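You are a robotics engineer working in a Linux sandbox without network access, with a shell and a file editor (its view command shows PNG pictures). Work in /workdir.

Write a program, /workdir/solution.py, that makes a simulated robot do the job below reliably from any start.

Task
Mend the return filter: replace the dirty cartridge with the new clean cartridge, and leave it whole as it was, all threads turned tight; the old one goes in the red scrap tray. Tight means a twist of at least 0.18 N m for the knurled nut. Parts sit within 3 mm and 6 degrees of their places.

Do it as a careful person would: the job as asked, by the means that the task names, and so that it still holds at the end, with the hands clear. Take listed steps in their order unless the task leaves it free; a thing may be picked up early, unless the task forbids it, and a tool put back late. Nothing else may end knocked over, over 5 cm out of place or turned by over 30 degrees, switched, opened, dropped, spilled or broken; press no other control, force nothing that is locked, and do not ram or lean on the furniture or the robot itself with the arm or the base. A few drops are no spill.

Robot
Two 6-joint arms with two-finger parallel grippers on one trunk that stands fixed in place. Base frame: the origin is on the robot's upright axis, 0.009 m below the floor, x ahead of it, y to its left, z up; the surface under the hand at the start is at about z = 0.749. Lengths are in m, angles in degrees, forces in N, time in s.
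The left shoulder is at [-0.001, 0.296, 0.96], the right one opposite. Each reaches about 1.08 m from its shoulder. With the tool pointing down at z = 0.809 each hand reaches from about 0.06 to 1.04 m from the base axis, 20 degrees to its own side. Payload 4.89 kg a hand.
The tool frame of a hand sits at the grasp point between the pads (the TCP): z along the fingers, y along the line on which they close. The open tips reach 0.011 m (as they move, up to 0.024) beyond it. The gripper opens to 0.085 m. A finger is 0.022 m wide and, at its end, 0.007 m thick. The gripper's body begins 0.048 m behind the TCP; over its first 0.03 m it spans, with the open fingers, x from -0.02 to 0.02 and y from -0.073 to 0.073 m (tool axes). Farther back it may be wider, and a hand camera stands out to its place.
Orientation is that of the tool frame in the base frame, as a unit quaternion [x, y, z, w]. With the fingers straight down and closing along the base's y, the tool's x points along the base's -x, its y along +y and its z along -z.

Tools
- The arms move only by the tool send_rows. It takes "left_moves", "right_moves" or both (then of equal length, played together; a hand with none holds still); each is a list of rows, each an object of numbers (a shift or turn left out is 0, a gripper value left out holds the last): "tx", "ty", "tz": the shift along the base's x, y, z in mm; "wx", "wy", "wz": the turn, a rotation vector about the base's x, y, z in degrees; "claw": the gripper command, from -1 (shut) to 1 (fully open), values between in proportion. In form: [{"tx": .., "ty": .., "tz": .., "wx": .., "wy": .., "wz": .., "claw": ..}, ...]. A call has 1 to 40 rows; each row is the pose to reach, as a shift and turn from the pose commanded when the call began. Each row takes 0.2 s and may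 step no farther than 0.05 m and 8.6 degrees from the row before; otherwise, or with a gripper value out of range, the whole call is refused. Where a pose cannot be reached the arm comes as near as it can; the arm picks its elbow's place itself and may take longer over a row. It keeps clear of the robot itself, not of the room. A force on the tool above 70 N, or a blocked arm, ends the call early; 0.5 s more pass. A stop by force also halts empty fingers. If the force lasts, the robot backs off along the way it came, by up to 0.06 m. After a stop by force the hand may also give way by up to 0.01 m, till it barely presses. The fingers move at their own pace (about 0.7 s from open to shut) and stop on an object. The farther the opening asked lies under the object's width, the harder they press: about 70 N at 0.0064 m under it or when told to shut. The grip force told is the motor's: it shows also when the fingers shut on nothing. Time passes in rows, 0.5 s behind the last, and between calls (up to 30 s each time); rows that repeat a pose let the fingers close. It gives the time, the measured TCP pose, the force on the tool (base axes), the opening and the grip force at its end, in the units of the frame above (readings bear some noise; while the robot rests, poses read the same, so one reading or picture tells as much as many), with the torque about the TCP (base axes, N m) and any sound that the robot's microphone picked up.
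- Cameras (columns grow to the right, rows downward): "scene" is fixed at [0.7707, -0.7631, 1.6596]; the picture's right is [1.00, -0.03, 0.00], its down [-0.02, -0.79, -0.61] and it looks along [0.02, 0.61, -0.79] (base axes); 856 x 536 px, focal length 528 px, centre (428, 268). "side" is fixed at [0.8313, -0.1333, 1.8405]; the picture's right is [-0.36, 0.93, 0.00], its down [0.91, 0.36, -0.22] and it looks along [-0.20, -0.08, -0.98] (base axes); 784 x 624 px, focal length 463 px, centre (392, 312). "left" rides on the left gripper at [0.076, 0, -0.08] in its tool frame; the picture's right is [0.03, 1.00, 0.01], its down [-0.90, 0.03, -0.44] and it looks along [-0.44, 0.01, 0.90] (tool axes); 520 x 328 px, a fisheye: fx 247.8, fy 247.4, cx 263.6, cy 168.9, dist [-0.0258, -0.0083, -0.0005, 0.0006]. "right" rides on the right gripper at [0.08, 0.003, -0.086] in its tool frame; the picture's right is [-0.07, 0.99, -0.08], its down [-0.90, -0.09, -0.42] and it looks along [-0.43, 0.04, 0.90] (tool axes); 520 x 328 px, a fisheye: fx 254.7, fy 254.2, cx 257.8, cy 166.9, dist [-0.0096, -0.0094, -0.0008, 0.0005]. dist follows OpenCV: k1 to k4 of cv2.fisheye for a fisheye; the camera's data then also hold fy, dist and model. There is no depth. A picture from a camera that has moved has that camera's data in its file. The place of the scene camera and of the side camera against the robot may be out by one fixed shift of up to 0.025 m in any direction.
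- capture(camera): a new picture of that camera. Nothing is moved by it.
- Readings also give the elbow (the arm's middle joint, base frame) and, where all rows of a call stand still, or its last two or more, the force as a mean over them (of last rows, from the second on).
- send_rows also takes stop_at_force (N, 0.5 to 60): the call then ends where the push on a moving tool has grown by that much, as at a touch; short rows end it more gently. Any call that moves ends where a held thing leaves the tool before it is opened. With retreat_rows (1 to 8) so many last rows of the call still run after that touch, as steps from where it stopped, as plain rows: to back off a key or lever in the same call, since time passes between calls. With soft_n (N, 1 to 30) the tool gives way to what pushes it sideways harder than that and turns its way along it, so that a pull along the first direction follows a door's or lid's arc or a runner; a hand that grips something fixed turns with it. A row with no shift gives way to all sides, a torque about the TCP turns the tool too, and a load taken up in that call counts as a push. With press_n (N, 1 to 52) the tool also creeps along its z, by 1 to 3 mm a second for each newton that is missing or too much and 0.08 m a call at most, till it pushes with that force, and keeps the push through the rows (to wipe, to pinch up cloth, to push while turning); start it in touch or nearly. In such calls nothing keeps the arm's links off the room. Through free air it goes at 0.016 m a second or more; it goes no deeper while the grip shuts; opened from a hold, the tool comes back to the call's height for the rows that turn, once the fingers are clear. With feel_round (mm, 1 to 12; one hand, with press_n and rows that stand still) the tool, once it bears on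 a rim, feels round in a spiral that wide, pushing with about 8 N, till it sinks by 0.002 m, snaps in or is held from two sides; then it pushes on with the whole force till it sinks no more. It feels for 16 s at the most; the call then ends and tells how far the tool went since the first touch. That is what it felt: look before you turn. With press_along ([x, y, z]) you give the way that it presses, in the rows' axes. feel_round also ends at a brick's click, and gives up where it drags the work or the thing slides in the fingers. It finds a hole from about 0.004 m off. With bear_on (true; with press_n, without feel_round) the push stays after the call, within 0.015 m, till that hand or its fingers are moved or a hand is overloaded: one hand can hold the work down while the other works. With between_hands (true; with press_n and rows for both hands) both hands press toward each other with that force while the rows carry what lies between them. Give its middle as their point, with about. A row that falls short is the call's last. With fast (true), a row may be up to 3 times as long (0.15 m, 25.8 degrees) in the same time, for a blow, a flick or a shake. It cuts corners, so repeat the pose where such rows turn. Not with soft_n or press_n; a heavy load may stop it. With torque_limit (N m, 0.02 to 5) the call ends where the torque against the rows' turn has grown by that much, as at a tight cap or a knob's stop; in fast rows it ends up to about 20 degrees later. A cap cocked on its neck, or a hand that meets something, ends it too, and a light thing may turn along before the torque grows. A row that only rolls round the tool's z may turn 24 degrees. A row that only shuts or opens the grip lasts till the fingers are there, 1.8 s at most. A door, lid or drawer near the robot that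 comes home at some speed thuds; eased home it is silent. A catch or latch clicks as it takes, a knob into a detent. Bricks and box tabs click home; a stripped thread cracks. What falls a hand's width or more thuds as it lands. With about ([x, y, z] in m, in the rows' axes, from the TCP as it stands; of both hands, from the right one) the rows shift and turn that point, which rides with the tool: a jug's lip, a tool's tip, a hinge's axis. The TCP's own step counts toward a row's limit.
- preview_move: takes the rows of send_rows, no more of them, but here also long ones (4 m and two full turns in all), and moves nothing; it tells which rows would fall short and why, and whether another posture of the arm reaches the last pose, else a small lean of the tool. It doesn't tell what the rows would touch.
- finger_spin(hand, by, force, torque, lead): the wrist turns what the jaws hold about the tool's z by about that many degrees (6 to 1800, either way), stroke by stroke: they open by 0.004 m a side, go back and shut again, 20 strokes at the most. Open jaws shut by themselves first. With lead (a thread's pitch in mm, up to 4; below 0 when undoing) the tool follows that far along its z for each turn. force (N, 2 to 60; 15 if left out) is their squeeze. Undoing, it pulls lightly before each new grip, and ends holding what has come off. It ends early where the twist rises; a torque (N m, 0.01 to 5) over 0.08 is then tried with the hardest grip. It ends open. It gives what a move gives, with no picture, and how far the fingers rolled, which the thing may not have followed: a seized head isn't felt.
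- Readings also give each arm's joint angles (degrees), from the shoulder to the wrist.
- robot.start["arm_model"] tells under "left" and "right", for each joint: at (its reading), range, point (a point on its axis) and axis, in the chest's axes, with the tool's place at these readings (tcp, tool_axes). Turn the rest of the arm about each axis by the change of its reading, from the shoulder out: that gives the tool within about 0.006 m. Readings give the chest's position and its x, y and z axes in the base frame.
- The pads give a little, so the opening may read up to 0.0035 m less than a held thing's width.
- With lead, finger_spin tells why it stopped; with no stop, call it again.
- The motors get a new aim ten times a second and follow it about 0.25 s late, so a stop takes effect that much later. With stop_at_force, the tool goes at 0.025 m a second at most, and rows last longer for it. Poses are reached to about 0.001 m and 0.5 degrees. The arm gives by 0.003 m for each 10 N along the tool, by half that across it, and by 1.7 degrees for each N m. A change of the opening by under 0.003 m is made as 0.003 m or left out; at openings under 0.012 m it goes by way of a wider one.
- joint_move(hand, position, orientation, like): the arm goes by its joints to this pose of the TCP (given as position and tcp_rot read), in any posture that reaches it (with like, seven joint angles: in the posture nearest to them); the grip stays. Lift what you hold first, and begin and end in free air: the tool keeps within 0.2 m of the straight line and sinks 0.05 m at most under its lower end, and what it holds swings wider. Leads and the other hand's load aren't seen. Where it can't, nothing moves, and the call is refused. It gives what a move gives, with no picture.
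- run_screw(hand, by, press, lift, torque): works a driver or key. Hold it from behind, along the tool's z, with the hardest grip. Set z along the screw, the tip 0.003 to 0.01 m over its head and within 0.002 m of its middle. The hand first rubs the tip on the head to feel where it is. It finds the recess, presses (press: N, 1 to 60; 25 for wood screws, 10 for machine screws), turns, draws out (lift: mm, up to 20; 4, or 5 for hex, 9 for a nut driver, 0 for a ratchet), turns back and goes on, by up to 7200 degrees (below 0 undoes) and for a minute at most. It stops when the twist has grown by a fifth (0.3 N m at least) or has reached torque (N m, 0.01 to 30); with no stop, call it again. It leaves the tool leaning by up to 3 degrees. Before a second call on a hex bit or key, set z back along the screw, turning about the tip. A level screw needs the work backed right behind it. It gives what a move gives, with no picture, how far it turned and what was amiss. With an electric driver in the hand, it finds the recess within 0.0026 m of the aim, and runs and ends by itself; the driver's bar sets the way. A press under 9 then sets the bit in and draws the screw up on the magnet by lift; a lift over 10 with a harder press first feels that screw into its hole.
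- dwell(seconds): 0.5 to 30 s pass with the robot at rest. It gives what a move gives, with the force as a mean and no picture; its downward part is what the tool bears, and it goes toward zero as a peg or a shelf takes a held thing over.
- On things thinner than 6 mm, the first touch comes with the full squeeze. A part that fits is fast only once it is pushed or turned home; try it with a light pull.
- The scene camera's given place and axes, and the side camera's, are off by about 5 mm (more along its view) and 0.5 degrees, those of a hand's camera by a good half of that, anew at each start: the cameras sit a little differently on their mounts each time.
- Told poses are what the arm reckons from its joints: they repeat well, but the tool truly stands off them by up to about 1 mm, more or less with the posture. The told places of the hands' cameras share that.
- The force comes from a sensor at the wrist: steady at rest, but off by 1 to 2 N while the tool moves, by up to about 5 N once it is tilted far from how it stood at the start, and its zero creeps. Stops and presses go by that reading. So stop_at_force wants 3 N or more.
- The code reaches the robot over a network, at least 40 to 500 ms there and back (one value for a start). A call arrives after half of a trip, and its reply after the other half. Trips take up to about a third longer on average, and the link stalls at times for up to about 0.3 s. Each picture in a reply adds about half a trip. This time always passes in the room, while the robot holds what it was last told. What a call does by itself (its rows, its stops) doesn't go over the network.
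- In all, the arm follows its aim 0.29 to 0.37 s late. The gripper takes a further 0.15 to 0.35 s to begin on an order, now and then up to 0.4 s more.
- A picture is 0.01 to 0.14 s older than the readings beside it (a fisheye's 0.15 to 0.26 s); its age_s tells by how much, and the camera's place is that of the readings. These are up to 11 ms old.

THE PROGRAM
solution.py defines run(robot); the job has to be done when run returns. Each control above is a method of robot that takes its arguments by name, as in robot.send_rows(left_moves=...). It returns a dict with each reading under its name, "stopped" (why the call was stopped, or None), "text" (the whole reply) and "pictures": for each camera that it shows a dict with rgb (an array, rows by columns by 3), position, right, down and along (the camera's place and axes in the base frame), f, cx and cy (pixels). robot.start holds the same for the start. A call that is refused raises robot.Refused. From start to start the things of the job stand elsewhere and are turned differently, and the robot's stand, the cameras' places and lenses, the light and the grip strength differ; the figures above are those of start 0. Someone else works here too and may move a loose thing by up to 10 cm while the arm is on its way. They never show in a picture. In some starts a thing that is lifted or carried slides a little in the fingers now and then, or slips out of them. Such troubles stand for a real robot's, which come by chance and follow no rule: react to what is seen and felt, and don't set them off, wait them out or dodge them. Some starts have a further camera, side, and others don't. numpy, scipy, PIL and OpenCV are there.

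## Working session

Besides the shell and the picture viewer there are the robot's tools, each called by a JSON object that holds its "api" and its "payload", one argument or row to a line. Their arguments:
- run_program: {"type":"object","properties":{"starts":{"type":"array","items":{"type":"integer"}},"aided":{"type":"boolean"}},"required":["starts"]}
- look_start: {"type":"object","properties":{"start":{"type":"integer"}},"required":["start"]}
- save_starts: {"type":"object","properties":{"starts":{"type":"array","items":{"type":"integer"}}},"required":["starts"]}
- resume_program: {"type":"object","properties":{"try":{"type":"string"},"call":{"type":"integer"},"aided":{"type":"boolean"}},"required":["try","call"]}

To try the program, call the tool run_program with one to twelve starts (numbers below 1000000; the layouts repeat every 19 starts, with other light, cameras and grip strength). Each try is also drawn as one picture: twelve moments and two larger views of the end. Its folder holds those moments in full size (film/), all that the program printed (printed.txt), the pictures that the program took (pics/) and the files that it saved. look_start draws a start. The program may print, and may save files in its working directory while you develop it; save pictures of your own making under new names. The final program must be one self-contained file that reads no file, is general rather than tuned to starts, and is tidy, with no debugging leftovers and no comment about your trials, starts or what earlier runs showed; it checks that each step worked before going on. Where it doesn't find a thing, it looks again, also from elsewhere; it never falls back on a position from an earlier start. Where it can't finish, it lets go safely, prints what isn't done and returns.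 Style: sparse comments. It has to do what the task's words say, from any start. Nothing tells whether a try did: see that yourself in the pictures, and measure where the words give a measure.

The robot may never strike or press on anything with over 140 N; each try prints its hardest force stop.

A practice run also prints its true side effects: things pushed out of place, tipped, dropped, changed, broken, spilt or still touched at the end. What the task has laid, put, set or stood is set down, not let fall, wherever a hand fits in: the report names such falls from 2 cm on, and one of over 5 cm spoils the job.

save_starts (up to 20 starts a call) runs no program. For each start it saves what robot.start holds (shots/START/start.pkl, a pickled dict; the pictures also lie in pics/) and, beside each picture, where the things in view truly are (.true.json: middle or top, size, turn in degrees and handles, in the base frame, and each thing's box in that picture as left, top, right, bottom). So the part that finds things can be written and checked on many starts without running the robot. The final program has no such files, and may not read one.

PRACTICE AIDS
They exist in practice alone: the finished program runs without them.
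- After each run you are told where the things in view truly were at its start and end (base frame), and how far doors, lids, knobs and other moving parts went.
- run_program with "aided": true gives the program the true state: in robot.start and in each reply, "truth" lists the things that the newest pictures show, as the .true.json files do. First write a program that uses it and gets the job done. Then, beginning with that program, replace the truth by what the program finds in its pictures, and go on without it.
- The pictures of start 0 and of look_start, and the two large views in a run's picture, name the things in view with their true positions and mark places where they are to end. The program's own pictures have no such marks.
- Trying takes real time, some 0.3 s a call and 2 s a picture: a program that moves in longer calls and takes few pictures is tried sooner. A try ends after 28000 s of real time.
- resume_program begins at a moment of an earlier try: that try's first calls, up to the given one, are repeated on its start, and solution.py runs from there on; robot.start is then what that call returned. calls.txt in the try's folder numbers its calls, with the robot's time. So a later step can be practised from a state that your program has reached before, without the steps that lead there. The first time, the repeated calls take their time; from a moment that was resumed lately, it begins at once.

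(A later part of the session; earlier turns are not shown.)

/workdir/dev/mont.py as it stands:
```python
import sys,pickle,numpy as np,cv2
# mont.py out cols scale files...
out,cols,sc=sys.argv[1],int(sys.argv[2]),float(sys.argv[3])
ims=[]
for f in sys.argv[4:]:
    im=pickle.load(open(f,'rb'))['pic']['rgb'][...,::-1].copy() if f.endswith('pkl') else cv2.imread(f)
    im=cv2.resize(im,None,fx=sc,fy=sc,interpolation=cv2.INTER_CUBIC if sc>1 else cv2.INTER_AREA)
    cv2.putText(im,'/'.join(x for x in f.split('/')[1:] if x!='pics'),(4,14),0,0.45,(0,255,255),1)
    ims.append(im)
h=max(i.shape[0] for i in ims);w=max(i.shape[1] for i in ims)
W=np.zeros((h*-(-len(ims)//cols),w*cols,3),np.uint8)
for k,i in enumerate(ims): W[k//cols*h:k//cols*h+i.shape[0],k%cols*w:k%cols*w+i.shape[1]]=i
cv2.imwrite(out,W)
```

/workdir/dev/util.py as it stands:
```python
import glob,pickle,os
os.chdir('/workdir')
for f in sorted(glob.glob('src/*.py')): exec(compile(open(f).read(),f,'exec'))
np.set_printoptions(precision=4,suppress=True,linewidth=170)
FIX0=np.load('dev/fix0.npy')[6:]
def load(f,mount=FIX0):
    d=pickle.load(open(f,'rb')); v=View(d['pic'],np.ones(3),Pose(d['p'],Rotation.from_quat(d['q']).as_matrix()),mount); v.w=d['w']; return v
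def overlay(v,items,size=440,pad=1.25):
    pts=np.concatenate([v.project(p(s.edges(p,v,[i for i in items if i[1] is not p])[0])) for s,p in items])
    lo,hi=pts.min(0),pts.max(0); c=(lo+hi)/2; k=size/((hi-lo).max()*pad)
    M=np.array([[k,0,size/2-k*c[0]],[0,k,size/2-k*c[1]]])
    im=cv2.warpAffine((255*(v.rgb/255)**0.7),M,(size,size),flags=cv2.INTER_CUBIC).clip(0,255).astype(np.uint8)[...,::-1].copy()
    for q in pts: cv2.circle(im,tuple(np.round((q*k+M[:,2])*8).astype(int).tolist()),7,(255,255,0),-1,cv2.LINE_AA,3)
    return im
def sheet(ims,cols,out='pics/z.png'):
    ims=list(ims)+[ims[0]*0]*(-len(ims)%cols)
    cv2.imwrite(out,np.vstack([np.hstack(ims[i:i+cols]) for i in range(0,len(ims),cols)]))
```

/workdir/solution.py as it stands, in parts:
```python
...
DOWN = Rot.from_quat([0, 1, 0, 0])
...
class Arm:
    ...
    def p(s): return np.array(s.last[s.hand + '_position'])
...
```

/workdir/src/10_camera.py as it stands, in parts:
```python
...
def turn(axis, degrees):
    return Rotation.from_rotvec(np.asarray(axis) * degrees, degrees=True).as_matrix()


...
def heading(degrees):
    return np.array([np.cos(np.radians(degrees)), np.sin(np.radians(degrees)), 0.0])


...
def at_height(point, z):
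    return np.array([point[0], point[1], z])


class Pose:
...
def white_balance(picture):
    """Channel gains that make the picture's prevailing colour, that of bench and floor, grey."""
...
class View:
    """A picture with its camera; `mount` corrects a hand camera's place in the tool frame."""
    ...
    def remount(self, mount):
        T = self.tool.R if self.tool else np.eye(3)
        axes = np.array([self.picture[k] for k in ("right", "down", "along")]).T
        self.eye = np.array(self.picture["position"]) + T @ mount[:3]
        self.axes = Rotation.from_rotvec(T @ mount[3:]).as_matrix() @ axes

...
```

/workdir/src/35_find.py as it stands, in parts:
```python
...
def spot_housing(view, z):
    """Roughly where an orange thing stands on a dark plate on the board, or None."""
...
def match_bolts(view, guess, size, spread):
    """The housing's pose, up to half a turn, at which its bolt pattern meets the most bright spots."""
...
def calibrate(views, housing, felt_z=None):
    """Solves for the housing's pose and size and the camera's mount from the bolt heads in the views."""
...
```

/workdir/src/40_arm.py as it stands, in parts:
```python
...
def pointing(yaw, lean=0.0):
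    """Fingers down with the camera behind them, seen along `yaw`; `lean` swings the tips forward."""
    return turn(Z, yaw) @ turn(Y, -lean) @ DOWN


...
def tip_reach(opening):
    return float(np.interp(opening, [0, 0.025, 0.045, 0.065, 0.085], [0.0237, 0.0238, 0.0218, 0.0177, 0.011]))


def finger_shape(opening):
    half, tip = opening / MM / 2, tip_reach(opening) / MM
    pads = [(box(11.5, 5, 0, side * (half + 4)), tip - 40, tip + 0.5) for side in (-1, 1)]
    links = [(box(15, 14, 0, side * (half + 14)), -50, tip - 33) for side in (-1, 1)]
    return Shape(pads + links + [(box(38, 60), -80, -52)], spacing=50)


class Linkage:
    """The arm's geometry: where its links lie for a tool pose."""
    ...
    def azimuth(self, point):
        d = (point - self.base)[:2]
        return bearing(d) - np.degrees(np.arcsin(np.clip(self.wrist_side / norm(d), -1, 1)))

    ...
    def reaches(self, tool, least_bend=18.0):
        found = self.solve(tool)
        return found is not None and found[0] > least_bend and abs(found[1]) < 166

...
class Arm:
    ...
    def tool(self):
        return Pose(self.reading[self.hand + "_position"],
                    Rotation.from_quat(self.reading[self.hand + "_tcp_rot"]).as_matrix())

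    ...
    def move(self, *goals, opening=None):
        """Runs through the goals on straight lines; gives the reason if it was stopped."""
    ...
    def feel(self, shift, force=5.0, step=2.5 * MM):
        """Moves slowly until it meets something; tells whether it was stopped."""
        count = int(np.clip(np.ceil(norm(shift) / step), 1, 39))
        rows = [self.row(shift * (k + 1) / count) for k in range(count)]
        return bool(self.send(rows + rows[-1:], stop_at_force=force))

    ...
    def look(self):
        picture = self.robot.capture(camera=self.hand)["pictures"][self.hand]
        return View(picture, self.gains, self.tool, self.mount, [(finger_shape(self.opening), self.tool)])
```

```bash
cd /workdir && df -h . | tail -1; ls runs/003_start0/pics | head -8; head -12 runs/003_start0/calls.txt | cut -c1-200; cat > dev/t3.py <<'E'
from util import *
for i in list(range(38)):
    s=pickle.load(open(f'shots/{i}/start.pkl','rb'))
    print(i,s['left_position'],s['right_position'],s['left_tcp_rot'],s['right_tcp_rot'],list(s['pictures']))
d=pickle.load(open('runs/003_start0/n0_0.pkl','rb'))
print({k:(v if k!='rgb' else v.shape) for k,v in d['pic'].items()})
for f in sorted(glob.glob('runs/003_start0/pics/*.png')):
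    im=cv2.imread(f)[...,::-1]
    if im.shape==d['pic']['rgb'].shape and (im==d['pic']['rgb']).all(): print(f)
print(vars(Linkage(s,'right')),vars(Linkage(s,'left')))
E
python3 dev/t3.py
```

```text
/dev/vda        252G  1.8G   80G   3% /
028_right.json
028_right.png
031_right.json
031_right.png
033_right.json
033_right.png
035_right.json
035_right.png
1 3.3 s send_rows
2 3.4 s capture
3 5.4 s send_rows
4 5.5 s capture
5 8.9 s send_rows
6 9.0 s capture
7 12.4 s send_rows
8 12.6 s capture
9 15.9 s send_rows
10 16.0 s capture
11 19.4 s send_rows
12 19.6 s capture
0 [0.4687, 0.0704, 1.1848] [0.5594, -0.4826, 1.1495] [0.0, 1.0, 0.0, 0.0] [0.0, 1.0, 0.0, 0.0] ['scene', 'right', 'left', 'side']
1 [0.4736, 0.0311, 1.1215] [0.5901, -0.5505, 1.1401] [-0.001, 1.0, -0.001, 0.0] [0.0, 1.0, 0.0, -0.001] ['scene', 'right', 'left', 'side']
2 [0.464, 0.0969, 1.1501] [0.5769, -0.4277, 1.116] [0.0, 1.0, 0.001, 0.0] [0.0, 1.0, 0.0, 0.001] ['scene', 'right', 'left', 'side']
3 [0.6411, 0.1175, 1.0277] [0.5828, -0.4589, 1.0546] [0.0, 1.0, 0.0, 0.0] [0.001, 1.0, 0.0, 0.0] ['scene', 'right', 'left', 'side']
4 [0.48, 0.2907, 1.1101] [0.537, -0.1604, 1.1594] [0.002, 1.0, 0.001, -0.001] [-0.001, 1.0, 0.0, -0.001] ['scene', 'right', 'left', 'side']
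5 [0.4723, 0.0453, 1.1095] [0.4553, -0.327, 1.1654] [0.0, 1.0, 0.0, 0.0] [0.0, 1.0, 0.0, -0.001] ['scene', 'right', 'left', 'side']
6 [0.5514, 0.102, 1.129] [0.5261, -0.3529, 1.1034] [-0.001, 1.0, 0.0, 0.0] [0.0, 1.0, 0.0, 0.001] ['scene', 'right', 'left', 'side']
7 [0.5562, 0.0667, 1.0502] [0.4994, -0.4204, 1.1067] [0.0, 1.0, -0.001, 0.0] [-0.001, 1.0, 0.0, 0.001] ['scene', 'right', 'left', 'side']
8 [0.4743, -0.0121, 1.1394] [0.4834, -0.4833, 1.1735] [0.0, 1.0, -0.001, 0.001] [0.0, 1.0, -0.001, 0.0] ['scene', 'right', 'left', 'side']
9 [0.5869, 0.1265, 1.0897] [0.483, -0.3504, 1.173] [0.0, 1.0, -0.001, 0.0] [0.0, 1.0, 0.0, 0.0] ['scene', 'right', 'left', 'side']
10 [0.5554, 0.0737, 1.054] [0.5263, -0.3659, 1.0298] [0.001, 1.0, 0.0, 0.0] [0.0, 1.0, 0.0, 0.001] ['scene', 'right', 'left', 'side']
11 [0.5596, 0.0337, 1.0934] [0.6377, -0.4736, 1.0749] [0.0, 1.0, 0.0, 0.0] [0.0, 1.0, 0.0, 0.001] ['scene', 'right', 'left', 'side']
12 [0.5573, 0.058, 1.072] [0.5157, -0.519, 1.0617] [-0.001, 1.0, 0.0, 0.0] [0.0, 1.0, 0.0, 0.0] ['scene', 'right', 'left', 'side']
13 [0.5595, 0.0332, 1.0727] [0.5793, -0.4946, 1.1099] [0.0, 1.0, 0.0, 0.0] [0.0, 1.0, 0.0, 0.0] ['scene', 'right', 'left', 'side']
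14 [0.6074, 0.0808, 1.0437] [0.6069, -0.5154, 1.0215] [0.0, 1.0, 0.0, 0.0] [0.001, 1.0, 0.0, 0.0] ['scene', 'right', 'left', 'side']
15 [0.551, 0.1037, 1.0928] [0.5684, -0.3607, 1.0742] [0.0, 1.0, 0.0, 0.0] [0.0, 1.0, 0.0, 0.001] ['scene', 'right', 'left', 'side']
16 [0.5585, 0.0446, 1.0905] [0.5734, -0.4764, 1.0323] [0.0, 1.0, 0.0, 0.0] [0.0, 1.0, 0.0, 0.0] ['scene', 'right', 'left', 'side']
17 [0.4734, 0.0317, 1.1614] [0.4921, -0.3724, 1.1282] [0.0, 1.0, 0.0, 0.0] [0.0, 1.0, 0.001, 0.0] ['scene', 'right', 'left', 'side']
18 [0.4602, 0.1119, 1.1637] [0.6013, -0.3737, 1.1306] [-0.001, 1.0, -0.001, -0.001] [0.0, 1.0, 0.001, 0.0] ['scene', 'right', 'left', 'side']
19 [0.5931, 0.1101, 1.0898] [0.486, -0.3407, 1.1686] [0.0, 1.0, 0.0, 0.0] [-0.002, 1.0, -0.001, 0.0] ['scene', 'right', 'left', 'side']
20 [0.5559, 0.0725, 1.0969] [0.5786, -0.5253, 1.0953] [0.0, 1.0, 0.0, 0.0] [0.0, 1.0, 0.0, 0.0] ['scene', 'right', 'left', 'side']
21 [0.5506, 0.1061, 1.0866] [0.5059, -0.3884, 1.0716] [0.0, 1.0, 0.0, 0.0] [0.001, 1.0, 0.0, 0.0] ['scene', 'right', 'left', 'side']
22 [0.5572, 0.0615, 1.0779] [0.6363, -0.4604, 1.0458] [0.0, 1.0, 0.0, 0.0] [0.0, 1.0, 0.0, 0.0] ['scene', 'right', 'left', 'side']
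23 [0.4901, 0.2719, 1.1545] [0.5821, -0.14, 1.1299] [-0.001, 1.0, 0.0, 0.0] [0.0, 1.0, 0.0, 0.0] ['scene', 'right', 'left', 'side']
24 [0.5537, 0.0904, 1.1138] [0.5171, -0.3765, 1.0699] [0.0, 1.0, 0.0, 0.001] [0.0, 1.0, 0.0, 0.0] ['scene', 'right', 'left', 'side']
25 [0.4723, 0.047, 1.1764] [0.4546, -0.3281, 1.1335] [0.0, 1.0, 0.0, 0.0] [0.0, 1.0, 0.0, 0.0] ['scene', 'right', 'left', 'side']
26 [0.5455, 0.1289, 1.0593] [0.5272, -0.3972, 1.0269] [0.0, 1.0, 0.0, 0.0] [-0.001, 1.0, 0.001, 0.0] ['scene', 'right', 'left', 'side']
27 [0.4738, 0.014, 1.1692] [0.4626, -0.507, 1.1639] [0.0, 1.0, 0.0, 0.0] [0.0, 1.0, 0.0, 0.0] ['scene', 'right', 'left', 'side']
28 [0.5446, 0.1329, 1.122] [0.6132, -0.3691, 1.074] [0.0, 1.0, 0.0, 0.001] [0.001, 1.0, 0.0, 0.001] ['scene', 'right', 'left', 'side']
29 [0.5844, 0.1126, 1.064] [0.6185, -0.5156, 1.0497] [0.001, 1.0, 0.0, 0.0] [0.0, 1.0, 0.001, 0.0] ['scene', 'right', 'left', 'side']
30 [0.4728, 0.0332, 1.1462] [0.5814, -0.4037, 1.1204] [0.0, 1.0, 0.0, 0.0] [0.0, 1.0, 0.0, 0.0] ['scene', 'right', 'left', 'side']
31 [0.4741, 0.0175, 1.1032] [0.5396, -0.59, 1.1282] [0.0, 1.0, 0.0, 0.0] [0.0, 1.0, 0.0, -0.001] ['scene', 'right', 'left', 'side']
32 [0.5586, 0.0386, 1.0625] [0.4761, -0.3608, 1.0255] [0.0, 1.0, -0.002, -0.002] [0.0, 1.0, 0.0, -0.001] ['scene', 'right', 'left', 'side']
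33 [0.5582, 0.0498, 1.0888] [0.5468, -0.5273, 1.096] [0.001, 1.0, 0.0, 0.0] [0.0, 1.0, 0.0, 0.0] ['scene', 'right', 'left', 'side']
34 [0.4707, 0.0538, 1.1264] [0.6443, -0.3675, 1.0433] [0.0, 1.0, 0.001, 0.0] [0.0, 1.0, 0.0, 0.001] ['scene', 'right', 'left', 'side']
35 [0.6447, 0.0568, 1.0128] [0.4901, -0.3801, 1.0568] [0.0, 1.0, 0.0, 0.0] [0.001, 1.0, 0.0, 0.001] ['scene', 'right', 'left', 'side']
36 [0.4718, 0.0416, 1.1426] [0.5869, -0.4147, 1.0908] [0.0, 1.0, -0.001, -0.001] [0.0, 1.0, 0.0, 0.001] ['scene', 'right', 'left', 'side']
37 [0.4726, 0.0398, 1.1156] [0.5204, -0.3524, 1.0863] [0.0, 1.0, 0.0, 0.0] [0.0, 1.0, 0.0, 0.0] ['scene', 'right', 'left', 'side']
{'position': array([ 0.7731, -0.1678,  0.9443]), 'right': array([-0.3502, -0.9342,  0.0682]), 'down': array([-0.8296,  0.3431,  0.4405]), 'along': array([-0.4349,  0.0977, -0.8952]), 'f': 254.7, 'cx': 257.8, 'cy': 166.9, 'fy': 254.2, 'dist': array([-0.0096, -0.0094, -0.0008,  0.0005]), 'model': 'fisheye', 'age_s': 0.238, 'rgb': (328, 520, 3)}
runs/003_start0/pics/028_right.png
{'base': array([ 0.06  , -0.4201,  0.9599]), 'upper_side': np.float64(0.13797204000000002), 'fore_side': np.float64(0.00699252), 'wrist_side': np.float64(0.13397897), 'upper': np.float64(0.42501453815474904), 'fore': np.float64(0.39197030375439523), 'knuckle': np.float64(0.10004379000000008), 'hand': np.float64(0.24204010015374705)} {'base': array([0.06  , 0.4199, 0.9599]), 'upper_side': np.float64(-0.13798014), 'fore_side': np.float64(-0.007063849999999978), 'wrist_side': np.float64(-0.13395926999999996), 'upper': np.float64(0.42498259800336263), 'fore': np.float64(0.3919859806329246), 'knuckle': np.float64(0.09999258000000003), 'hand': np.float64(0.2419806272099971)}
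```

```bash
cd /workdir && python3 dev/mont.py pics/z.png 3 1 runs/003_start0/{n0_up,n0_over,cov4}.pkl runs/005_start0/{d2,k4,x2,y2,d3}.pkl runs/006_start0/v2.pkl
```

```text
(no output)
```

View /workdir/pics/z.png

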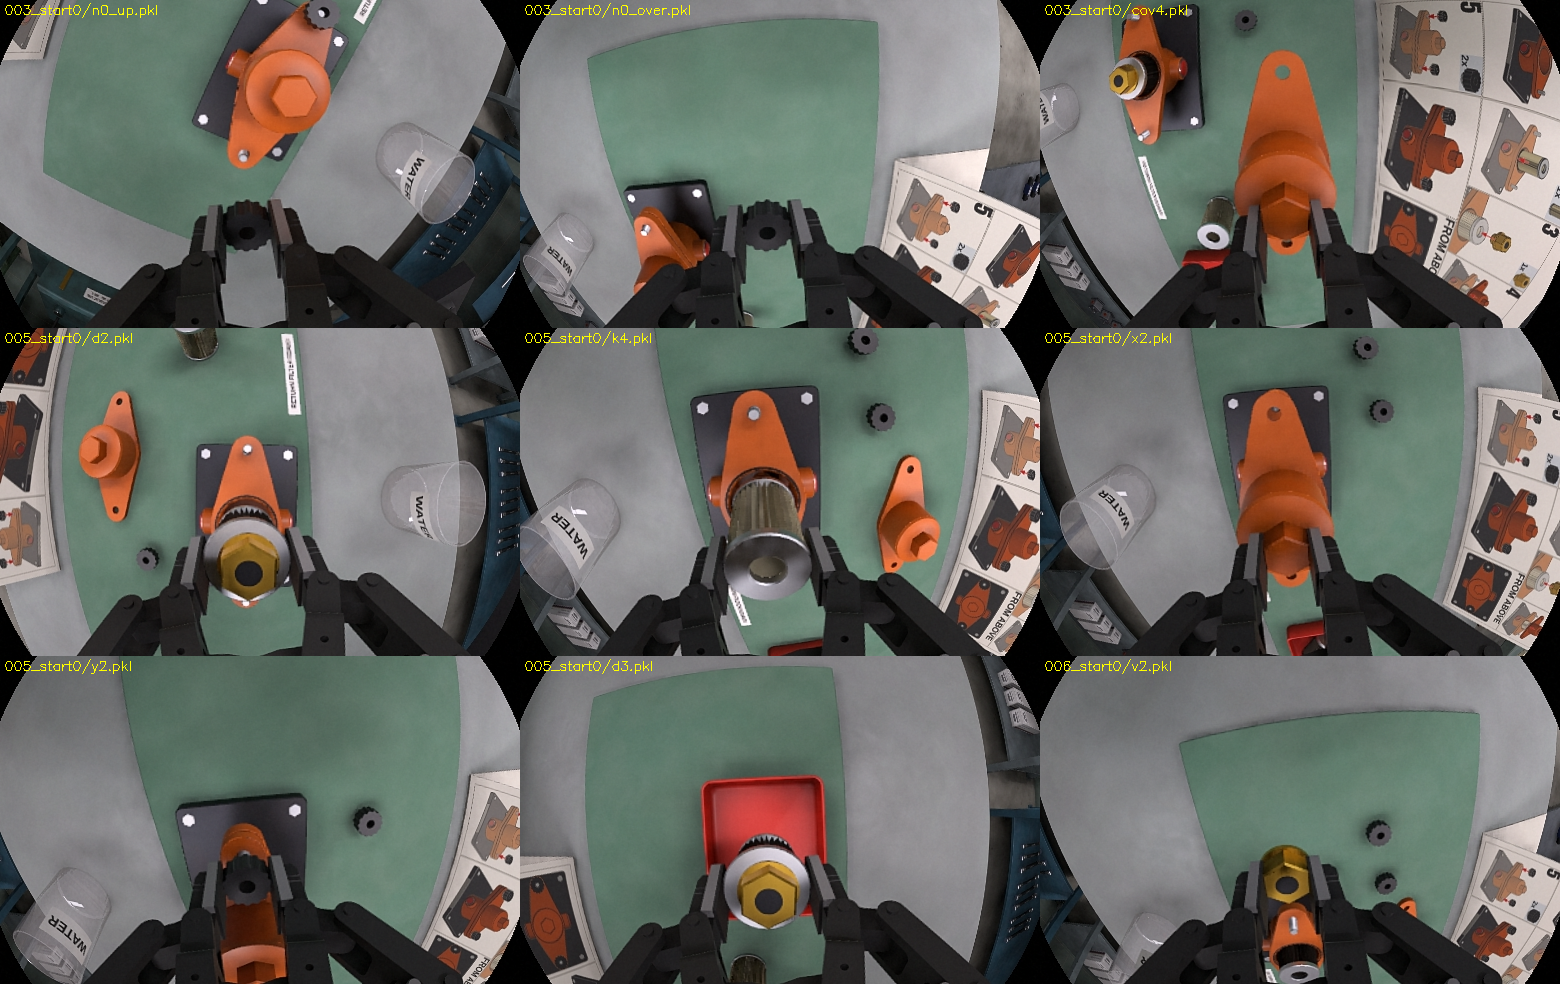

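```bash
cd /workdir && cat > dev/hook.py <<'E'


import pickle as _pickle, sys as _sys, time as _time, traceback as _tb
np.set_printoptions(precision=4, suppress=True, linewidth=200)


class _Recorder:
    def __init__(self, robot):
        self._robot, self.start, self.Refused = robot, robot.start, robot.Refused
        self._file, self._n = open("log.pkl", "wb"), 0
        _pickle.dump(robot.start, self._file)

    def __getattr__(self, name):
        def call(**options):
            self._n += 1
            where = "/".join(f.name for f in _tb.extract_stack()[:-1] if f.filename == call.__code__.co_filename)
            try:
                reply = getattr(self._robot, name)(**options)
            except self.Refused as why:
                print(f"#{self._n} REFUSED {where} {why}")
                _pickle.dump((name, options, str(why), where), self._file)
                raise
            kept = dict(reply)
            kept["pictures"] = {k: dict(p, rgb=cv2.imencode(".png", p["rgb"])[1]) for k, p in reply.get("pictures", {}).items()}
            _pickle.dump((name, options, kept, where), self._file)
            self._file.flush()
            return reply
        return call


_run = run


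def run(robot):
    try:
        _run(_Recorder(robot))
    finally:
        print("cpu", _time.process_time())
E
cat > dev/build.sh <<'E'
#!/bin/bash
# build.sh [extra files...]: src + extras -> solution.py ; no extras = final (drops dbg lines)
cd /workdir
if [ $# -eq 0 ]; then cat src/*.py | grep -v '#dbg$' > solution.py; else cat src/*.py "$@" > solution.py; fi
python3 -m py_compile solution.py && wc -l solution.py
E
chmod +x dev/build.sh
cat >> dev/util.py <<'E'
def read_log(run):
    d=run if '/' in str(run) else glob.glob(f'runs/{int(run):03d}_*')[0]
    f=open(d+'/log.pkl','rb'); start=pickle.load(f); calls=[]
    while True:
        try: calls.append(pickle.load(f))
        except EOFError: return start,calls
def unpack_reply(r):
    return dict(r,pictures={k:dict(p,rgb=cv2.imdecode(p['rgb'],1)) for k,p in r['pictures'].items()})
class Diverged(BaseException): pass
class Replay:
    class Refused(Exception): pass
    def __init__(s,run,stop=None): s.start,s.calls=read_log(run); s.n=0; s.stop=stop or len(s.calls); s.truth=s.start.get('truth')
    def __getattr__(s,name):
        def call(**k):
            if s.n>=s.stop or s.calls[s.n][0]!=name: raise Diverged(f'{s.n} {name}')
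            r=s.calls[s.n][2]; s.n+=1
            if isinstance(r,str): raise s.Refused(r)
            s.truth=r.get('truth') or s.truth
            return unpack_reply(r)
        return call
def log_views(run,mount=np.zeros(6)):
    start,calls=read_log(run); last=start; out=[]
    for n,(name,k,r,where) in enumerate(calls,1):
        if isinstance(r,str): continue
        if name!='capture': last=r; continue
        h=k['camera']
        if h not in('left','right'): continue
        t=Pose(last[h+'_position'],Rotation.from_quat(last[h+'_tcp_rot']).as_matrix()); w=last[h+'_gripper_width']
        v=View(unpack_reply(r)['pictures'][h],white_balance(start['pictures'][h]),t,mount,[(finger_shape(w),t)])
        v.n,v.where,v.truth,v.w=n,where,r.get('truth'),w; out.append(v)
    return start,out
def raw(v,scale=1):
    im=cv2.resize(v.rgb.clip(0,255).astype(np.uint8)[...,::-1],None,fx=scale,fy=scale,interpolation=cv2.INTER_AREA).copy()
    cv2.putText(im,f"{getattr(v,'n','')} {getattr(v,'where','')[-40:]}",(4,14),0,0.4,(0,255,255),1); return im
E
cat > dev/s1.py <<'E'


BENCH_Z = 0.749
def run(robot):
    pics = robot.start["pictures"]
    guess = spot_housing(View(pics["scene"]), BENCH_Z)
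    hand, other = ("left", "right") if guess[1] > 0 else ("right", "left")
    arm, idle = Arm(robot, hand), Arm(robot, other)
    rest = idle.linkage.base + [0.36, 0, 0.24]
    print(idle.move(Pose(at_height(idle.tool.p, rest[2]), DOWN), Pose(rest, DOWN)))
    high = BENCH_Z + 0.37
    ahead = arm.linkage.azimuth(guess)
    print(arm.move(Pose(at_height(arm.tool.p, high), DOWN)))
    frame = Pose(at_height(guess, high), turn(Z, ahead))
    views = []
    for offset in [(-0.2, -0.25), (0.08, -0.28), (0.08, 0.0), (-0.1, 0.25), (-0.25, 0.0), (0, 0)]:
        goal = Pose(frame([*offset, 0]), pointing(ahead))
        print(offset, arm.linkage.reaches(goal), arm.move(goal))
        views.append(arm.look())
    robot.capture(camera="scene")
    g2 = spot_housing(views[-1], BENCH_Z)
    housing = match_bolts(views[-1], guess, 0.98, 0.05)
    print(guess, g2, housing.p, housing.yaw)
    for yaw, lean, back in [(0, 0, -0.03), (0, 20, -0.06), (90, 0, -0.04), (-90, 0, -0.04), (0, -25, -0.03)]:
        goal = Pose(housing.p + Z * 0.17 - heading(housing.yaw + yaw) * back, pointing(housing.yaw + yaw, lean))
        print(yaw, lean, arm.linkage.reaches(goal), arm.move(goal))
        views.append(arm.look())
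    pose, size, mount, n = calibrate(views[-5:], housing)
    print(pose.p, pose.yaw, size, mount, n)
    spot = Pose(pose([-0.05, 0.13, 0.17]), pointing(housing.yaw))
    arm.move(spot, Pose(at_height(spot.p, pose.p[2] + 0.035), spot.R), opening=0.025)
    print(arm.feel(-Z * 0.025), arm.tool.p[2] - tip_reach(arm.opening), arm.reading["t"])
    arm.move(spot)
E
dev/build.sh dev/s1.py dev/hook.py
```

```text
660 solution.py
```

{"api": "run_program", "payload": {
  "starts": [4,11,10,14,26,33,7,2],
  "aided": true
}}

```text
start 4: the program ran to its end; ended at 59 s after 29 calls; force stops 0; side effects: none; picture: runs/010_start4/film.png
truly, at the start (base frame, m): clean cartridge middle [0.898, 0.125, 0.776], turned 4.0 degrees; filter cover middle [0.702, 0.062, 0.835], turned 4.0 degrees; knurled nut middle [0.637, 0.058, 0.819], turned 4.0 degrees; knurled nut middle [0.766, 0.066, 0.821], turned -142.0 degrees; red scrap tray top [1.05, 0.105, 0.746], turned 4.0 degrees
truly, at the end (base frame, m): clean cartridge middle [0.898, 0.125, 0.776], turned 4.0 degrees; filter cover middle [0.702, 0.062, 0.835], turned 4.0 degrees; knurled nut middle [0.637, 0.058, 0.819], turned 4.0 degrees; knurled nut middle [0.766, 0.066, 0.821], turned -142.0 degrees; red scrap tray top [1.05, 0.105, 0.746], turned 4.0 degrees; filter bowl middle [0.702, 0.062, 0.781], turned 4.0 degrees; return filter board middle [0.855, 0.163, 0.738], turned 4.0 degrees; leaflet middle [0.861, 0.446, 0.867], turned 4.0 degrees; red scrap tray middle [1.05, 0.105, 0.757], turned 4.0 degrees
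None
None
(-0.2, -0.25) True None
(0.08, -0.28) False None
(0.08, 0.0) True None
(-0.1, 0.25) True None
(-0.25, 0.0) True None
(0, 0) True None
[0.6981 0.0767 0.749 ] [0.7014 0.0689 0.749 ] [0.7011 0.0677 0.749 ] 4.0
0 0 True None
0 20 True None
90 0 True None
-90 0 True None
0 -25 True None
[0.7018 0.0624 0.7432] 3.496935903887072 0.9960810237125302 [-0.0018 -0.0041 -0.0001  0.0011  0.0012  0.0021] 18
True 0.7416024 56.3
cpu 1.497567519

start 11: the program ran to its end; ended at 63 s after 29 calls; force stops 0; side effects: none; picture: runs/010_start11/film.png
truly, at the start (base frame, m): clean cartridge middle [0.914, -0.148, 0.783], turned 3.0 degrees; filter cover middle [0.717, -0.209, 0.842], turned 3.0 degrees; knurled nut middle [0.652, -0.213, 0.828], turned -138.0 degrees; knurled nut middle [0.782, -0.206, 0.826], turned 3.0 degrees; red scrap tray top [1.066, -0.17, 0.753], turned 3.0 degrees; water jug middle [0.752, -0.422, 0.796], turned 30.0 degrees; leaflet middle [0.775, 0.166, 0.874], turned 5.0 degrees; degreaser spray bottle middle [0.967, -0.438, 0.876], turned 50.0 degrees; filter bowl middle [0.717, -0.209, 0.788], turned 3.0 degrees
truly, at the end (base frame, m): clean cartridge middle [0.914, -0.148, 0.783], turned 3.0 degrees; filter cover middle [0.717, -0.209, 0.842], turned 3.0 degrees; knurled nut middle [0.652, -0.213, 0.828], turned -138.0 degrees; knurled nut middle [0.782, -0.206, 0.826], turned 3.0 degrees; red scrap tray top [1.066, -0.17, 0.753], turned 3.0 degrees; filter bowl middle [0.717, -0.209, 0.788], turned 3.0 degrees; return filter board middle [0.872, -0.11, 0.745], turned 3.0 degrees; leaflet middle [0.775, 0.166, 0.874], turned 5.0 degrees; water jug middle [0.752, -0.422, 0.796], turned 30.0 degrees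; red scrap tray middle [1.066, -0.17, 0.765], turned 3.0 degrees
None
None
(-0.2, -0.25) True None
(0.08, -0.28) True None
(0.08, 0.0) True None
(-0.1, 0.25) True None
(-0.25, 0.0) True None
(0, 0) True None
[ 0.705  -0.2066  0.749 ] [ 0.715  -0.2069  0.749 ] [ 0.713  -0.2076  0.749 ] 2.0
0 0 True None
0 20 True None
90 0 True None
-90 0 True None
0 -25 True None
[ 0.7171 -0.209   0.7517] 3.039587106668791 0.9942470142917337 [-0.0019 -0.001  -0.0021  0.0033 -0.0048 -0.0039] 16
True 0.7495004 60.0
cpu 1.32127217

start 10: the program ran to its end; ended at 53 s after 29 calls; force stops 0; side effects: none; picture: runs/010_start10/film.png
truly, at the start (base frame, m): clean cartridge middle [0.948, -0.298, 0.784], turned -42.0 degrees; filter cover middle [0.766, -0.201, 0.839], turned -42.0 degrees; knurled nut middle [0.721, -0.16, 0.825], turned 167.0 degrees; knurled nut middle [0.811, -0.242, 0.824], turned -42.0 degrees; red scrap tray top [1.038, -0.422, 0.755], turned -42.0 degrees; degreaser spray bottle middle [0.758, -0.525, 0.878], turned -33.0 degrees; filter bowl middle [0.766, -0.201, 0.788], turned -42.0 degrees; gear pump middle [0.76, 0.328, 0.805], turned -64.0 degrees
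truly, at the end (base frame, m): clean cartridge middle [0.948, -0.298, 0.784], turned -42.0 degrees; filter cover middle [0.766, -0.201, 0.839], turned -42.0 degrees; knurled nut middle [0.721, -0.16, 0.825], turned 167.0 degrees; knurled nut middle [0.811, -0.242, 0.824], turned -42.0 degrees; red scrap tray top [1.038, -0.422, 0.755], turned -42.0 degrees; filter bowl middle [0.766, -0.201, 0.788], turned -42.0 degrees; return filter board middle [0.945, -0.242, 0.747], turned -42.0 degrees; leaflet middle [1.161, -0.063, 0.876], turned -41.0 degrees; gear pump middle [0.76, 0.328, 0.805], turned -64.0 degrees; red scrap tray middle [1.038, -0.422, 0.767], turned -42.0 degrees
None
None
(-0.2, -0.25) True None
(0.08, -0.28) False None
(0.08, 0.0) True None
(-0.1, 0.25) True None
(-0.25, 0.0) True None
(0, 0) True None
[ 0.7552 -0.1961  0.749 ] [ 0.985  -0.4039  0.749 ] [ 0.7622 -0.2011  0.749 ] -42.0
0 0 True None
0 20 True None
90 0 True None
-90 0 True None
0 -25 True None
[ 0.7665 -0.2014  0.7472] -42.03645130531717 0.9688935279941675 [-0.0039 -0.0023  0.0031 -0.0013 -0.0007 -0.0073] 16
True 0.7515499999999999 50.6
cpu 1.42901837

start 14: the program ran to its end; ended at 54 s after 29 calls; force stops 0; side effects: none; picture: runs/010_start14/film.png
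truly, at the start (base frame, m): clean cartridge middle [0.891, -0.348, 0.786], turned -47.0 degrees; filter cover middle [0.719, -0.235, 0.842], turned -47.0 degrees; knurled nut middle [0.677, -0.19, 0.829], turned -177.0 degrees; knurled nut middle [0.761, -0.281, 0.829], turned -94.0 degrees; red scrap tray top [0.971, -0.479, 0.757], turned -47.0 degrees; spray can middle [0.627, -0.493, 0.845], turned -12.0 degrees; two-way radio middle [0.731, -0.599, 0.838], turned 68.0 degrees; filter bowl middle [0.719, -0.235, 0.79], turned -47.0 degrees; red scrap tray middle [0.971, -0.479, 0.768], turned -47.0 degrees
truly, at the end (base frame, m): clean cartridge middle [0.891, -0.348, 0.786], turned -47.0 degrees; filter cover middle [0.719, -0.235, 0.842], turned -47.0 degrees; knurled nut middle [0.677, -0.19, 0.829], turned -177.0 degrees; knurled nut middle [0.761, -0.281, 0.829], turned -94.0 degrees; red scrap tray top [0.971, -0.479, 0.757], turned -47.0 degrees; filter bowl middle [0.719, -0.235, 0.79], turned -47.0 degrees; return filter board middle [0.894, -0.292, 0.749], turned -47.0 degrees; leaflet middle [1.065, -0.061, 0.878], turned -50.0 degrees; spray can middle [0.627, -0.493, 0.845], turned -12.0 degrees; red scrap tray middle [0.971, -0.479, 0.768], turned -47.0 degrees
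None
None
(-0.2, -0.25) True None
(0.08, -0.28) True None
(0.08, 0.0) True None
(-0.1, 0.25) True None
(-0.25, 0.0) True None
(0, 0) True None
[ 0.7306 -0.2445  0.749 ] [ 0.7241 -0.2376  0.749 ] [ 0.7246 -0.2375  0.749 ] -48.00000000000001
0 0 True None
0 20 True None
90 0 True None
-90 0 True None
0 -25 True None
[ 0.7194 -0.236   0.7543] -47.18977701691906 0.9465531281878315 [ 0.0024 -0.0002  0.0001 -0.0022  0.0017 -0.0028] 12
True 0.75312 52.2
cpu 1.43408597

start 26: the program ran to its end; ended at 54 s after 29 calls; force stops 0; side effects: none; picture: runs/010_start26/film.png
truly, at the start (base frame, m): clean cartridge middle [0.955, -0.242, 0.776], turned -40.0 degrees; filter cover middle [0.769, -0.153, 0.832], turned -39.0 degrees; knurled nut middle [0.721, -0.114, 0.817], turned -39.0 degrees; knurled nut middle [0.817, -0.193, 0.817], turned 112.0 degrees; red scrap tray top [1.051, -0.361, 0.746], turned -40.0 degrees; gear pump middle [0.729, 0.359, 0.796], turned -14.0 degrees; filter bowl middle [0.769, -0.153, 0.78], turned -40.0 degrees
truly, at the end (base frame, m): clean cartridge middle [0.955, -0.242, 0.776], turned -40.0 degrees; filter cover middle [0.769, -0.153, 0.832], turned -39.0 degrees; knurled nut middle [0.721, -0.114, 0.817], turned -39.0 degrees; knurled nut middle [0.817, -0.193, 0.817], turned 112.0 degrees; red scrap tray top [1.051, -0.361, 0.746], turned -40.0 degrees; filter bowl middle [0.769, -0.153, 0.78], turned -40.0 degrees; return filter board middle [0.949, -0.186, 0.739], turned -40.0 degrees; leaflet middle [1.112, 0.046, 0.867], turned -42.0 degrees; gear pump middle [0.729, 0.359, 0.796], turned -14.0 degrees; red scrap tray middle [1.051, -0.361, 0.757], turned -40.0 degrees
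None
None
(-0.2, -0.25) True None
(0.08, -0.28) False None
(0.08, 0.0) False None
(-0.1, 0.25) True None
(-0.25, 0.0) True None
(0, 0) True None
[ 0.759  -0.1331  0.749 ] [ 1.0044 -0.3478  0.749 ] [ 0.766  -0.1561  0.749 ] -40.0
0 0 True None
0 20 True None
90 0 True None
-90 0 True None
0 -25 True None
[ 0.7681 -0.1522  0.743 ] -39.42662335793029 0.9619101256978698 [-0.0026  0.0032  0.0045 -0.0011 -0.0007  0.0013] 18
True 0.74253 51.4
cpu 1.31969804

start 33: the program ran to its end; ended at 55 s after 29 calls; force stops 0; side effects: none; picture: runs/010_start33/film.png
truly, at the start (base frame, m): clean cartridge middle [0.891, -0.349, 0.786], turned -47.0 degrees; filter cover middle [0.719, -0.236, 0.842], turned -47.0 degrees; knurled nut middle [0.677, -0.19, 0.829], turned -177.0 degrees; knurled nut middle [0.761, -0.281, 0.829], turned -94.0 degrees; red scrap tray top [0.971, -0.479, 0.757], turned -47.0 degrees; soap dispenser middle [0.601, -0.45, 0.828], turned 57.0 degrees; degreaser spray bottle middle [0.776, -0.652, 0.88], turned 91.0 degrees; motor oil bottle middle [0.76, 0.255, 0.859], turned 152.0 degrees
truly, at the end (base frame, m): clean cartridge middle [0.891, -0.349, 0.786], turned -47.0 degrees; filter cover middle [0.719, -0.236, 0.842], turned -47.0 degrees; knurled nut middle [0.677, -0.19, 0.829], turned -177.0 degrees; knurled nut middle [0.761, -0.281, 0.829], turned -94.0 degrees; red scrap tray top [0.971, -0.479, 0.757], turned -47.0 degrees; filter bowl middle [0.719, -0.236, 0.79], turned -47.0 degrees; return filter board middle [0.894, -0.292, 0.749], turned -47.0 degrees; leaflet middle [1.065, -0.062, 0.878], turned -50.0 degrees; motor oil bottle middle [0.76, 0.255, 0.859], turned 152.0 degrees; soap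 dispenser middle [0.601, -0.45, 0.828], turned 57.0 degrees; red scrap tray middle [0.971, -0.479, 0.768], turned -47.0 degrees
None
None
(-0.2, -0.25) True None
(0.08, -0.28) True None
(0.08, 0.0) True None
(-0.1, 0.25) True None
(-0.25, 0.0) True None
(0, 0) True None
[ 0.7429 -0.2517  0.749 ] [ 0.715  -0.2362  0.749 ] [ 0.7169 -0.2367  0.749 ] -48.00000000000001
0 0 True None
0 20 True None
90 0 True None
-90 0 True None
0 -25 True None
[ 0.7183 -0.2351  0.7478] -47.528214915693034 0.9874639009121602 [-0.0003  0.001  -0.0004 -0.0021 -0.0015  0.009 ] 17
True 0.7530300000000001 52.5
cpu 1.42183601

start 7: the program ran to its end; ended at 61 s after 29 calls; force stops 0; side effects: none; picture: runs/010_start7/film.png
truly, at the start (base frame, m): clean cartridge middle [0.955, -0.242, 0.776], turned -40.0 degrees; filter cover middle [0.769, -0.153, 0.832], turned -40.0 degrees; knurled nut middle [0.721, -0.114, 0.817], turned -39.0 degrees; knurled nut middle [0.817, -0.193, 0.817], turned 112.0 degrees; red scrap tray top [1.051, -0.361, 0.746], turned -40.0 degrees; filter bowl middle [0.769, -0.153, 0.78], turned -40.0 degrees; gear pump middle [0.729, 0.359, 0.796], turned -14.0 degrees
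truly, at the end (base frame, m): clean cartridge middle [0.955, -0.242, 0.776], turned -40.0 degrees; filter cover middle [0.769, -0.153, 0.832], turned -40.0 degrees; knurled nut middle [0.721, -0.114, 0.817], turned -39.0 degrees; knurled nut middle [0.817, -0.193, 0.817], turned 112.0 degrees; red scrap tray top [1.051, -0.361, 0.746], turned -40.0 degrees; filter bowl middle [0.769, -0.153, 0.78], turned -40.0 degrees; return filter board middle [0.949, -0.186, 0.739], turned -40.0 degrees; leaflet middle [1.112, 0.046, 0.867], turned -42.0 degrees; gear pump middle [0.729, 0.359, 0.796], turned -14.0 degrees; red scrap tray middle [1.051, -0.361, 0.757], turned -40.0 degrees
None
None
(-0.2, -0.25) True None
(0.08, -0.28) False None
(0.08, 0.0) False None
(-0.1, 0.25) True None
(-0.25, 0.0) True None
(0, 0) True None
[ 0.7626 -0.1489  0.749 ] [ 1.0094 -0.3421  0.749 ] [ 0.7656 -0.1549  0.749 ] -38.0
0 0 True None
0 20 True None
90 0 True None
-90 0 True None
0 -25 True None
[ 0.7687 -0.1529  0.739 ] -39.63037624246011 0.9780296065506378 [-0.0006 -0.0006  0.0004 -0.0026 -0.0004  0.0044] 17
True 0.7426008 58.2
cpu 1.28843784

start 2: the program ran to its end; ended at 53 s after 29 calls; force stops 0; side effects: none; picture: runs/010_start2/film.png
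truly, at the start (base frame, m): clean cartridge middle [0.927, -0.27, 0.783], turned -43.0 degrees; filter cover middle [0.746, -0.171, 0.841], turned -43.0 degrees; knurled nut middle [0.699, -0.128, 0.825], turned -43.0 degrees; knurled nut middle [0.793, -0.215, 0.827], turned -129.0 degrees; red scrap tray top [1.017, -0.394, 0.753], turned -43.0 degrees
truly, at the end (base frame, m): clean cartridge middle [0.927, -0.27, 0.783], turned -43.0 degrees; filter cover middle [0.746, -0.171, 0.841], turned -43.0 degrees; knurled nut middle [0.699, -0.128, 0.825], turned -43.0 degrees; knurled nut middle [0.793, -0.215, 0.827], turned -129.0 degrees; red scrap tray top [1.017, -0.394, 0.753], turned -43.0 degrees; filter bowl middle [0.746, -0.171, 0.787], turned -43.0 degrees; return filter board middle [0.925, -0.214, 0.745], turned -43.0 degrees; leaflet middle [1.098, 0.011, 0.874], turned -45.0 degrees; red scrap tray middle [1.017, -0.394, 0.764], turned -43.0 degrees
None
None
(-0.2, -0.25) True None
(0.08, -0.28) False None
(0.08, 0.0) False None
(-0.1, 0.25) True None
(-0.25, 0.0) True None
(0, 0) True None
[ 0.7428 -0.1501  0.749 ] [ 0.9827 -0.3757  0.749 ] [ 0.7468 -0.1731  0.749 ] -42.0
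0 0 True None
0 20 True None
90 0 True None
-90 0 True None
0 -25 True None
[ 0.7457 -0.1706  0.7516] -42.654127181352806 0.9856388409865775 [ 0.0012  0.0014 -0.0016 -0.0007 -0.0014 -0.0048] 13
True 0.74953 50.8
cpu 1.222274999
```

```bash
cd /workdir
cat > dev/t4.py <<'E'
from util import *
for s in (4,11,10,14,33,26,7,2):
    d=f'runs/010_start{s}'
    start,V=log_views(d)
    felt=float(open(d+'/printed.txt').read().split('\n')[-3].split()[1]) if 0 else [float(l.split()[1]) for l in open(d+'/printed.txt') if l.startswith('True')][0]
    guess=spot_housing(View(start['pictures']['scene']),0.749)
    h=match_bolts(V[5],guess,0.98,0.05)
    for name,vs,z in(('low',V[-5:],None),('low+z',V[-5:],felt),('all',V,None),('all+z',V,felt)):
        for v in V: v.remount(np.zeros(6))
        p,size,m,n=calibrate(vs,h,z)
        print(s,name,p.p,round(p.yaw,2),round(size,4),m*1000,n,round(felt,4))
E
python3 dev/t4.py
```

```text
4 low [0.7018 0.0624 0.7432] 3.5 0.9961 [-1.8158 -4.0922 -0.0511  1.0666  1.2031  2.0995] 18 0.7416
4 low+z [0.7018 0.0624 0.7416] 3.5 1.0037 [-1.4609 -4.129  -0.3993  1.0957  0.8191  2.0684] 18 0.7416
4 all [0.7018 0.0624 0.7425] 3.66 1.0001 [-1.9058 -3.8837 -0.4063  2.4284  2.0458 -0.7721] 33 0.7416
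4 all+z [0.7018 0.0624 0.7419] 3.65 1.0014 [-1.9165 -3.852  -0.2134  2.5555  2.2728 -0.6665] 33 0.7416
11 low [ 0.7171 -0.209   0.7517] 3.04 0.9942 [-1.8622 -1.0097 -2.0518  3.3318 -4.7576 -3.9165] 16 0.7495
11 low+z [ 0.7172 -0.209   0.7495] 3.04 1.0058 [-1.322  -1.0441 -2.852   3.3183 -5.0495 -4.0105] 16 0.7495
11 all [ 0.7172 -0.209   0.7491] 3.06 1.008 [-0.8    -1.2116 -2.9206  2.7353 -6.7234 -4.4724] 32 0.7495
11 all+z [ 0.7173 -0.209   0.7494] 3.06 1.0077 [-0.7688 -1.213  -3.1094  2.7244 -6.8685 -4.4594] 32 0.7495
10 low [ 0.7665 -0.2014  0.7472] -42.04 0.9689 [-3.8907 -2.2536  3.104  -1.3472 -0.6969 -7.3131] 16 0.7515
10 low+z [ 0.7663 -0.2014  0.7515] -42.11 0.9447 [-4.7573 -2.2218  5.0472 -1.2164 -0.6992 -6.1599] 15 0.7515
10 all [ 0.7664 -0.2014  0.7496] -42.14 0.9536 [-4.1592 -2.22    4.5648 -1.3813 -1.8876 -5.6802] 33 0.7515
10 all+z [ 0.7664 -0.2014  0.7501] -42.13 0.9528 [-4.115  -2.2572  4.3031 -1.5026 -2.1156 -5.7126] 33 0.7515
14 low [ 0.7194 -0.236   0.7543] -47.19 0.9466 [ 2.4036 -0.1789  0.0771 -2.2275  1.6741 -2.7604] 12 0.7531
14 low+z [ 0.7193 -0.236   0.7531] -47.19 0.9527 [ 2.7755 -0.1913 -0.4185 -2.241   1.4547 -2.7796] 12 0.7531
14 all [ 0.7193 -0.2361  0.7519] -47.24 0.9597 [ 3.2085 -0.9626 -1.0644 -5.358   1.0718 -2.7665] 31 0.7531
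14 all+z [ 0.7194 -0.2361  0.7526] -47.24 0.959 [ 3.2448 -0.9647 -1.5702 -5.3022  0.8862 -2.7458] 31 0.7531
33 low [ 0.7183 -0.2351  0.7478] -47.53 0.9875 [-0.2775  1.0296 -0.4214 -2.0585 -1.521   9.0461] 17 0.753
33 low+z [ 0.7183 -0.2352  0.753 ] -47.54 0.9625 [-1.4354  0.8953  0.934  -1.8507 -0.5391  9.1295] 17 0.753
33 all [ 0.7183 -0.2352  0.7531] -47.28 0.9594 [-0.2575  0.2907  1.7508 -3.5826 -5.7778  4.4726] 35 0.753
33 all+z [ 0.7183 -0.2352  0.753 ] -47.28 0.9594 [-0.257   0.2923  1.7847 -3.5775 -5.7742  4.4706] 35 0.753
26 low [ 0.7681 -0.1522  0.743 ] -39.43 0.9619 [-2.5548  3.1518  4.529  -1.0914 -0.7174  1.3331] 18 0.7425
26 low+z [ 0.7681 -0.1522  0.7425] -39.43 0.9642 [-2.4524  3.1528  4.3962 -1.1006 -0.7898  1.339 ] 18 0.7425
26 all [ 0.7681 -0.1523  0.7426] -39.45 0.9631 [-1.9399  3.0576  4.737  -1.5211 -3.0185  1.5364] 37 0.7425
26 all+z [ 0.7681 -0.1523  0.7426] -39.45 0.9632 [-1.9395  3.0584  4.7734 -1.5192 -3.0056  1.538 ] 37 0.7425
7 low [ 0.7687 -0.1529  0.739 ] -39.63 0.978 [-0.5883 -0.6188  0.398  -2.588  -0.4101  4.3995] 17 0.7426
7 low+z [ 0.7686 -0.1529  0.7426] -39.61 0.9614 [-1.527  -0.4148  1.4521 -2.0326  0.3271  4.2179] 16 0.7426
7 all [ 0.7686 -0.153   0.7419] -39.55 0.9629 [-0.2812 -2.0122  2.0641 -7.8027 -4.5233  2.1383] 34 0.7426
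7 all+z [ 0.7686 -0.153   0.7424] -39.56 0.9621 [-0.2702 -2.0261  1.8037 -7.8642 -4.6751  2.1024] 34 0.7426
2 low [ 0.7457 -0.1706  0.7516] -42.65 0.9856 [ 1.1604  1.4197 -1.6313 -0.6857 -1.3932 -4.7884] 13 0.7495
2 low+z [ 0.7457 -0.1706  0.7496] -42.66 0.9962 [ 1.6224  1.42   -2.2389 -0.6153 -1.7152 -4.7133] 13 0.7495
2 all [ 0.7458 -0.1706  0.7497] -42.64 0.9949 [ 2.0064  0.9205 -2.0324 -2.4927 -3.4799 -5.5268] 30 0.7495
2 all+z [ 0.7457 -0.1706  0.7496] -42.64 0.9951 [ 1.9963  0.9129 -1.9685 -2.5171 -3.4258 -5.5384] 30 0.7495
```

```bash
cd /workdir && python3 -c "
import sys; sys.path.insert(0,'dev')
from util import *
s,V=log_views('runs/010_start33'); sheet([raw(v) for v in V],3)"
```

```text
(no output)
```

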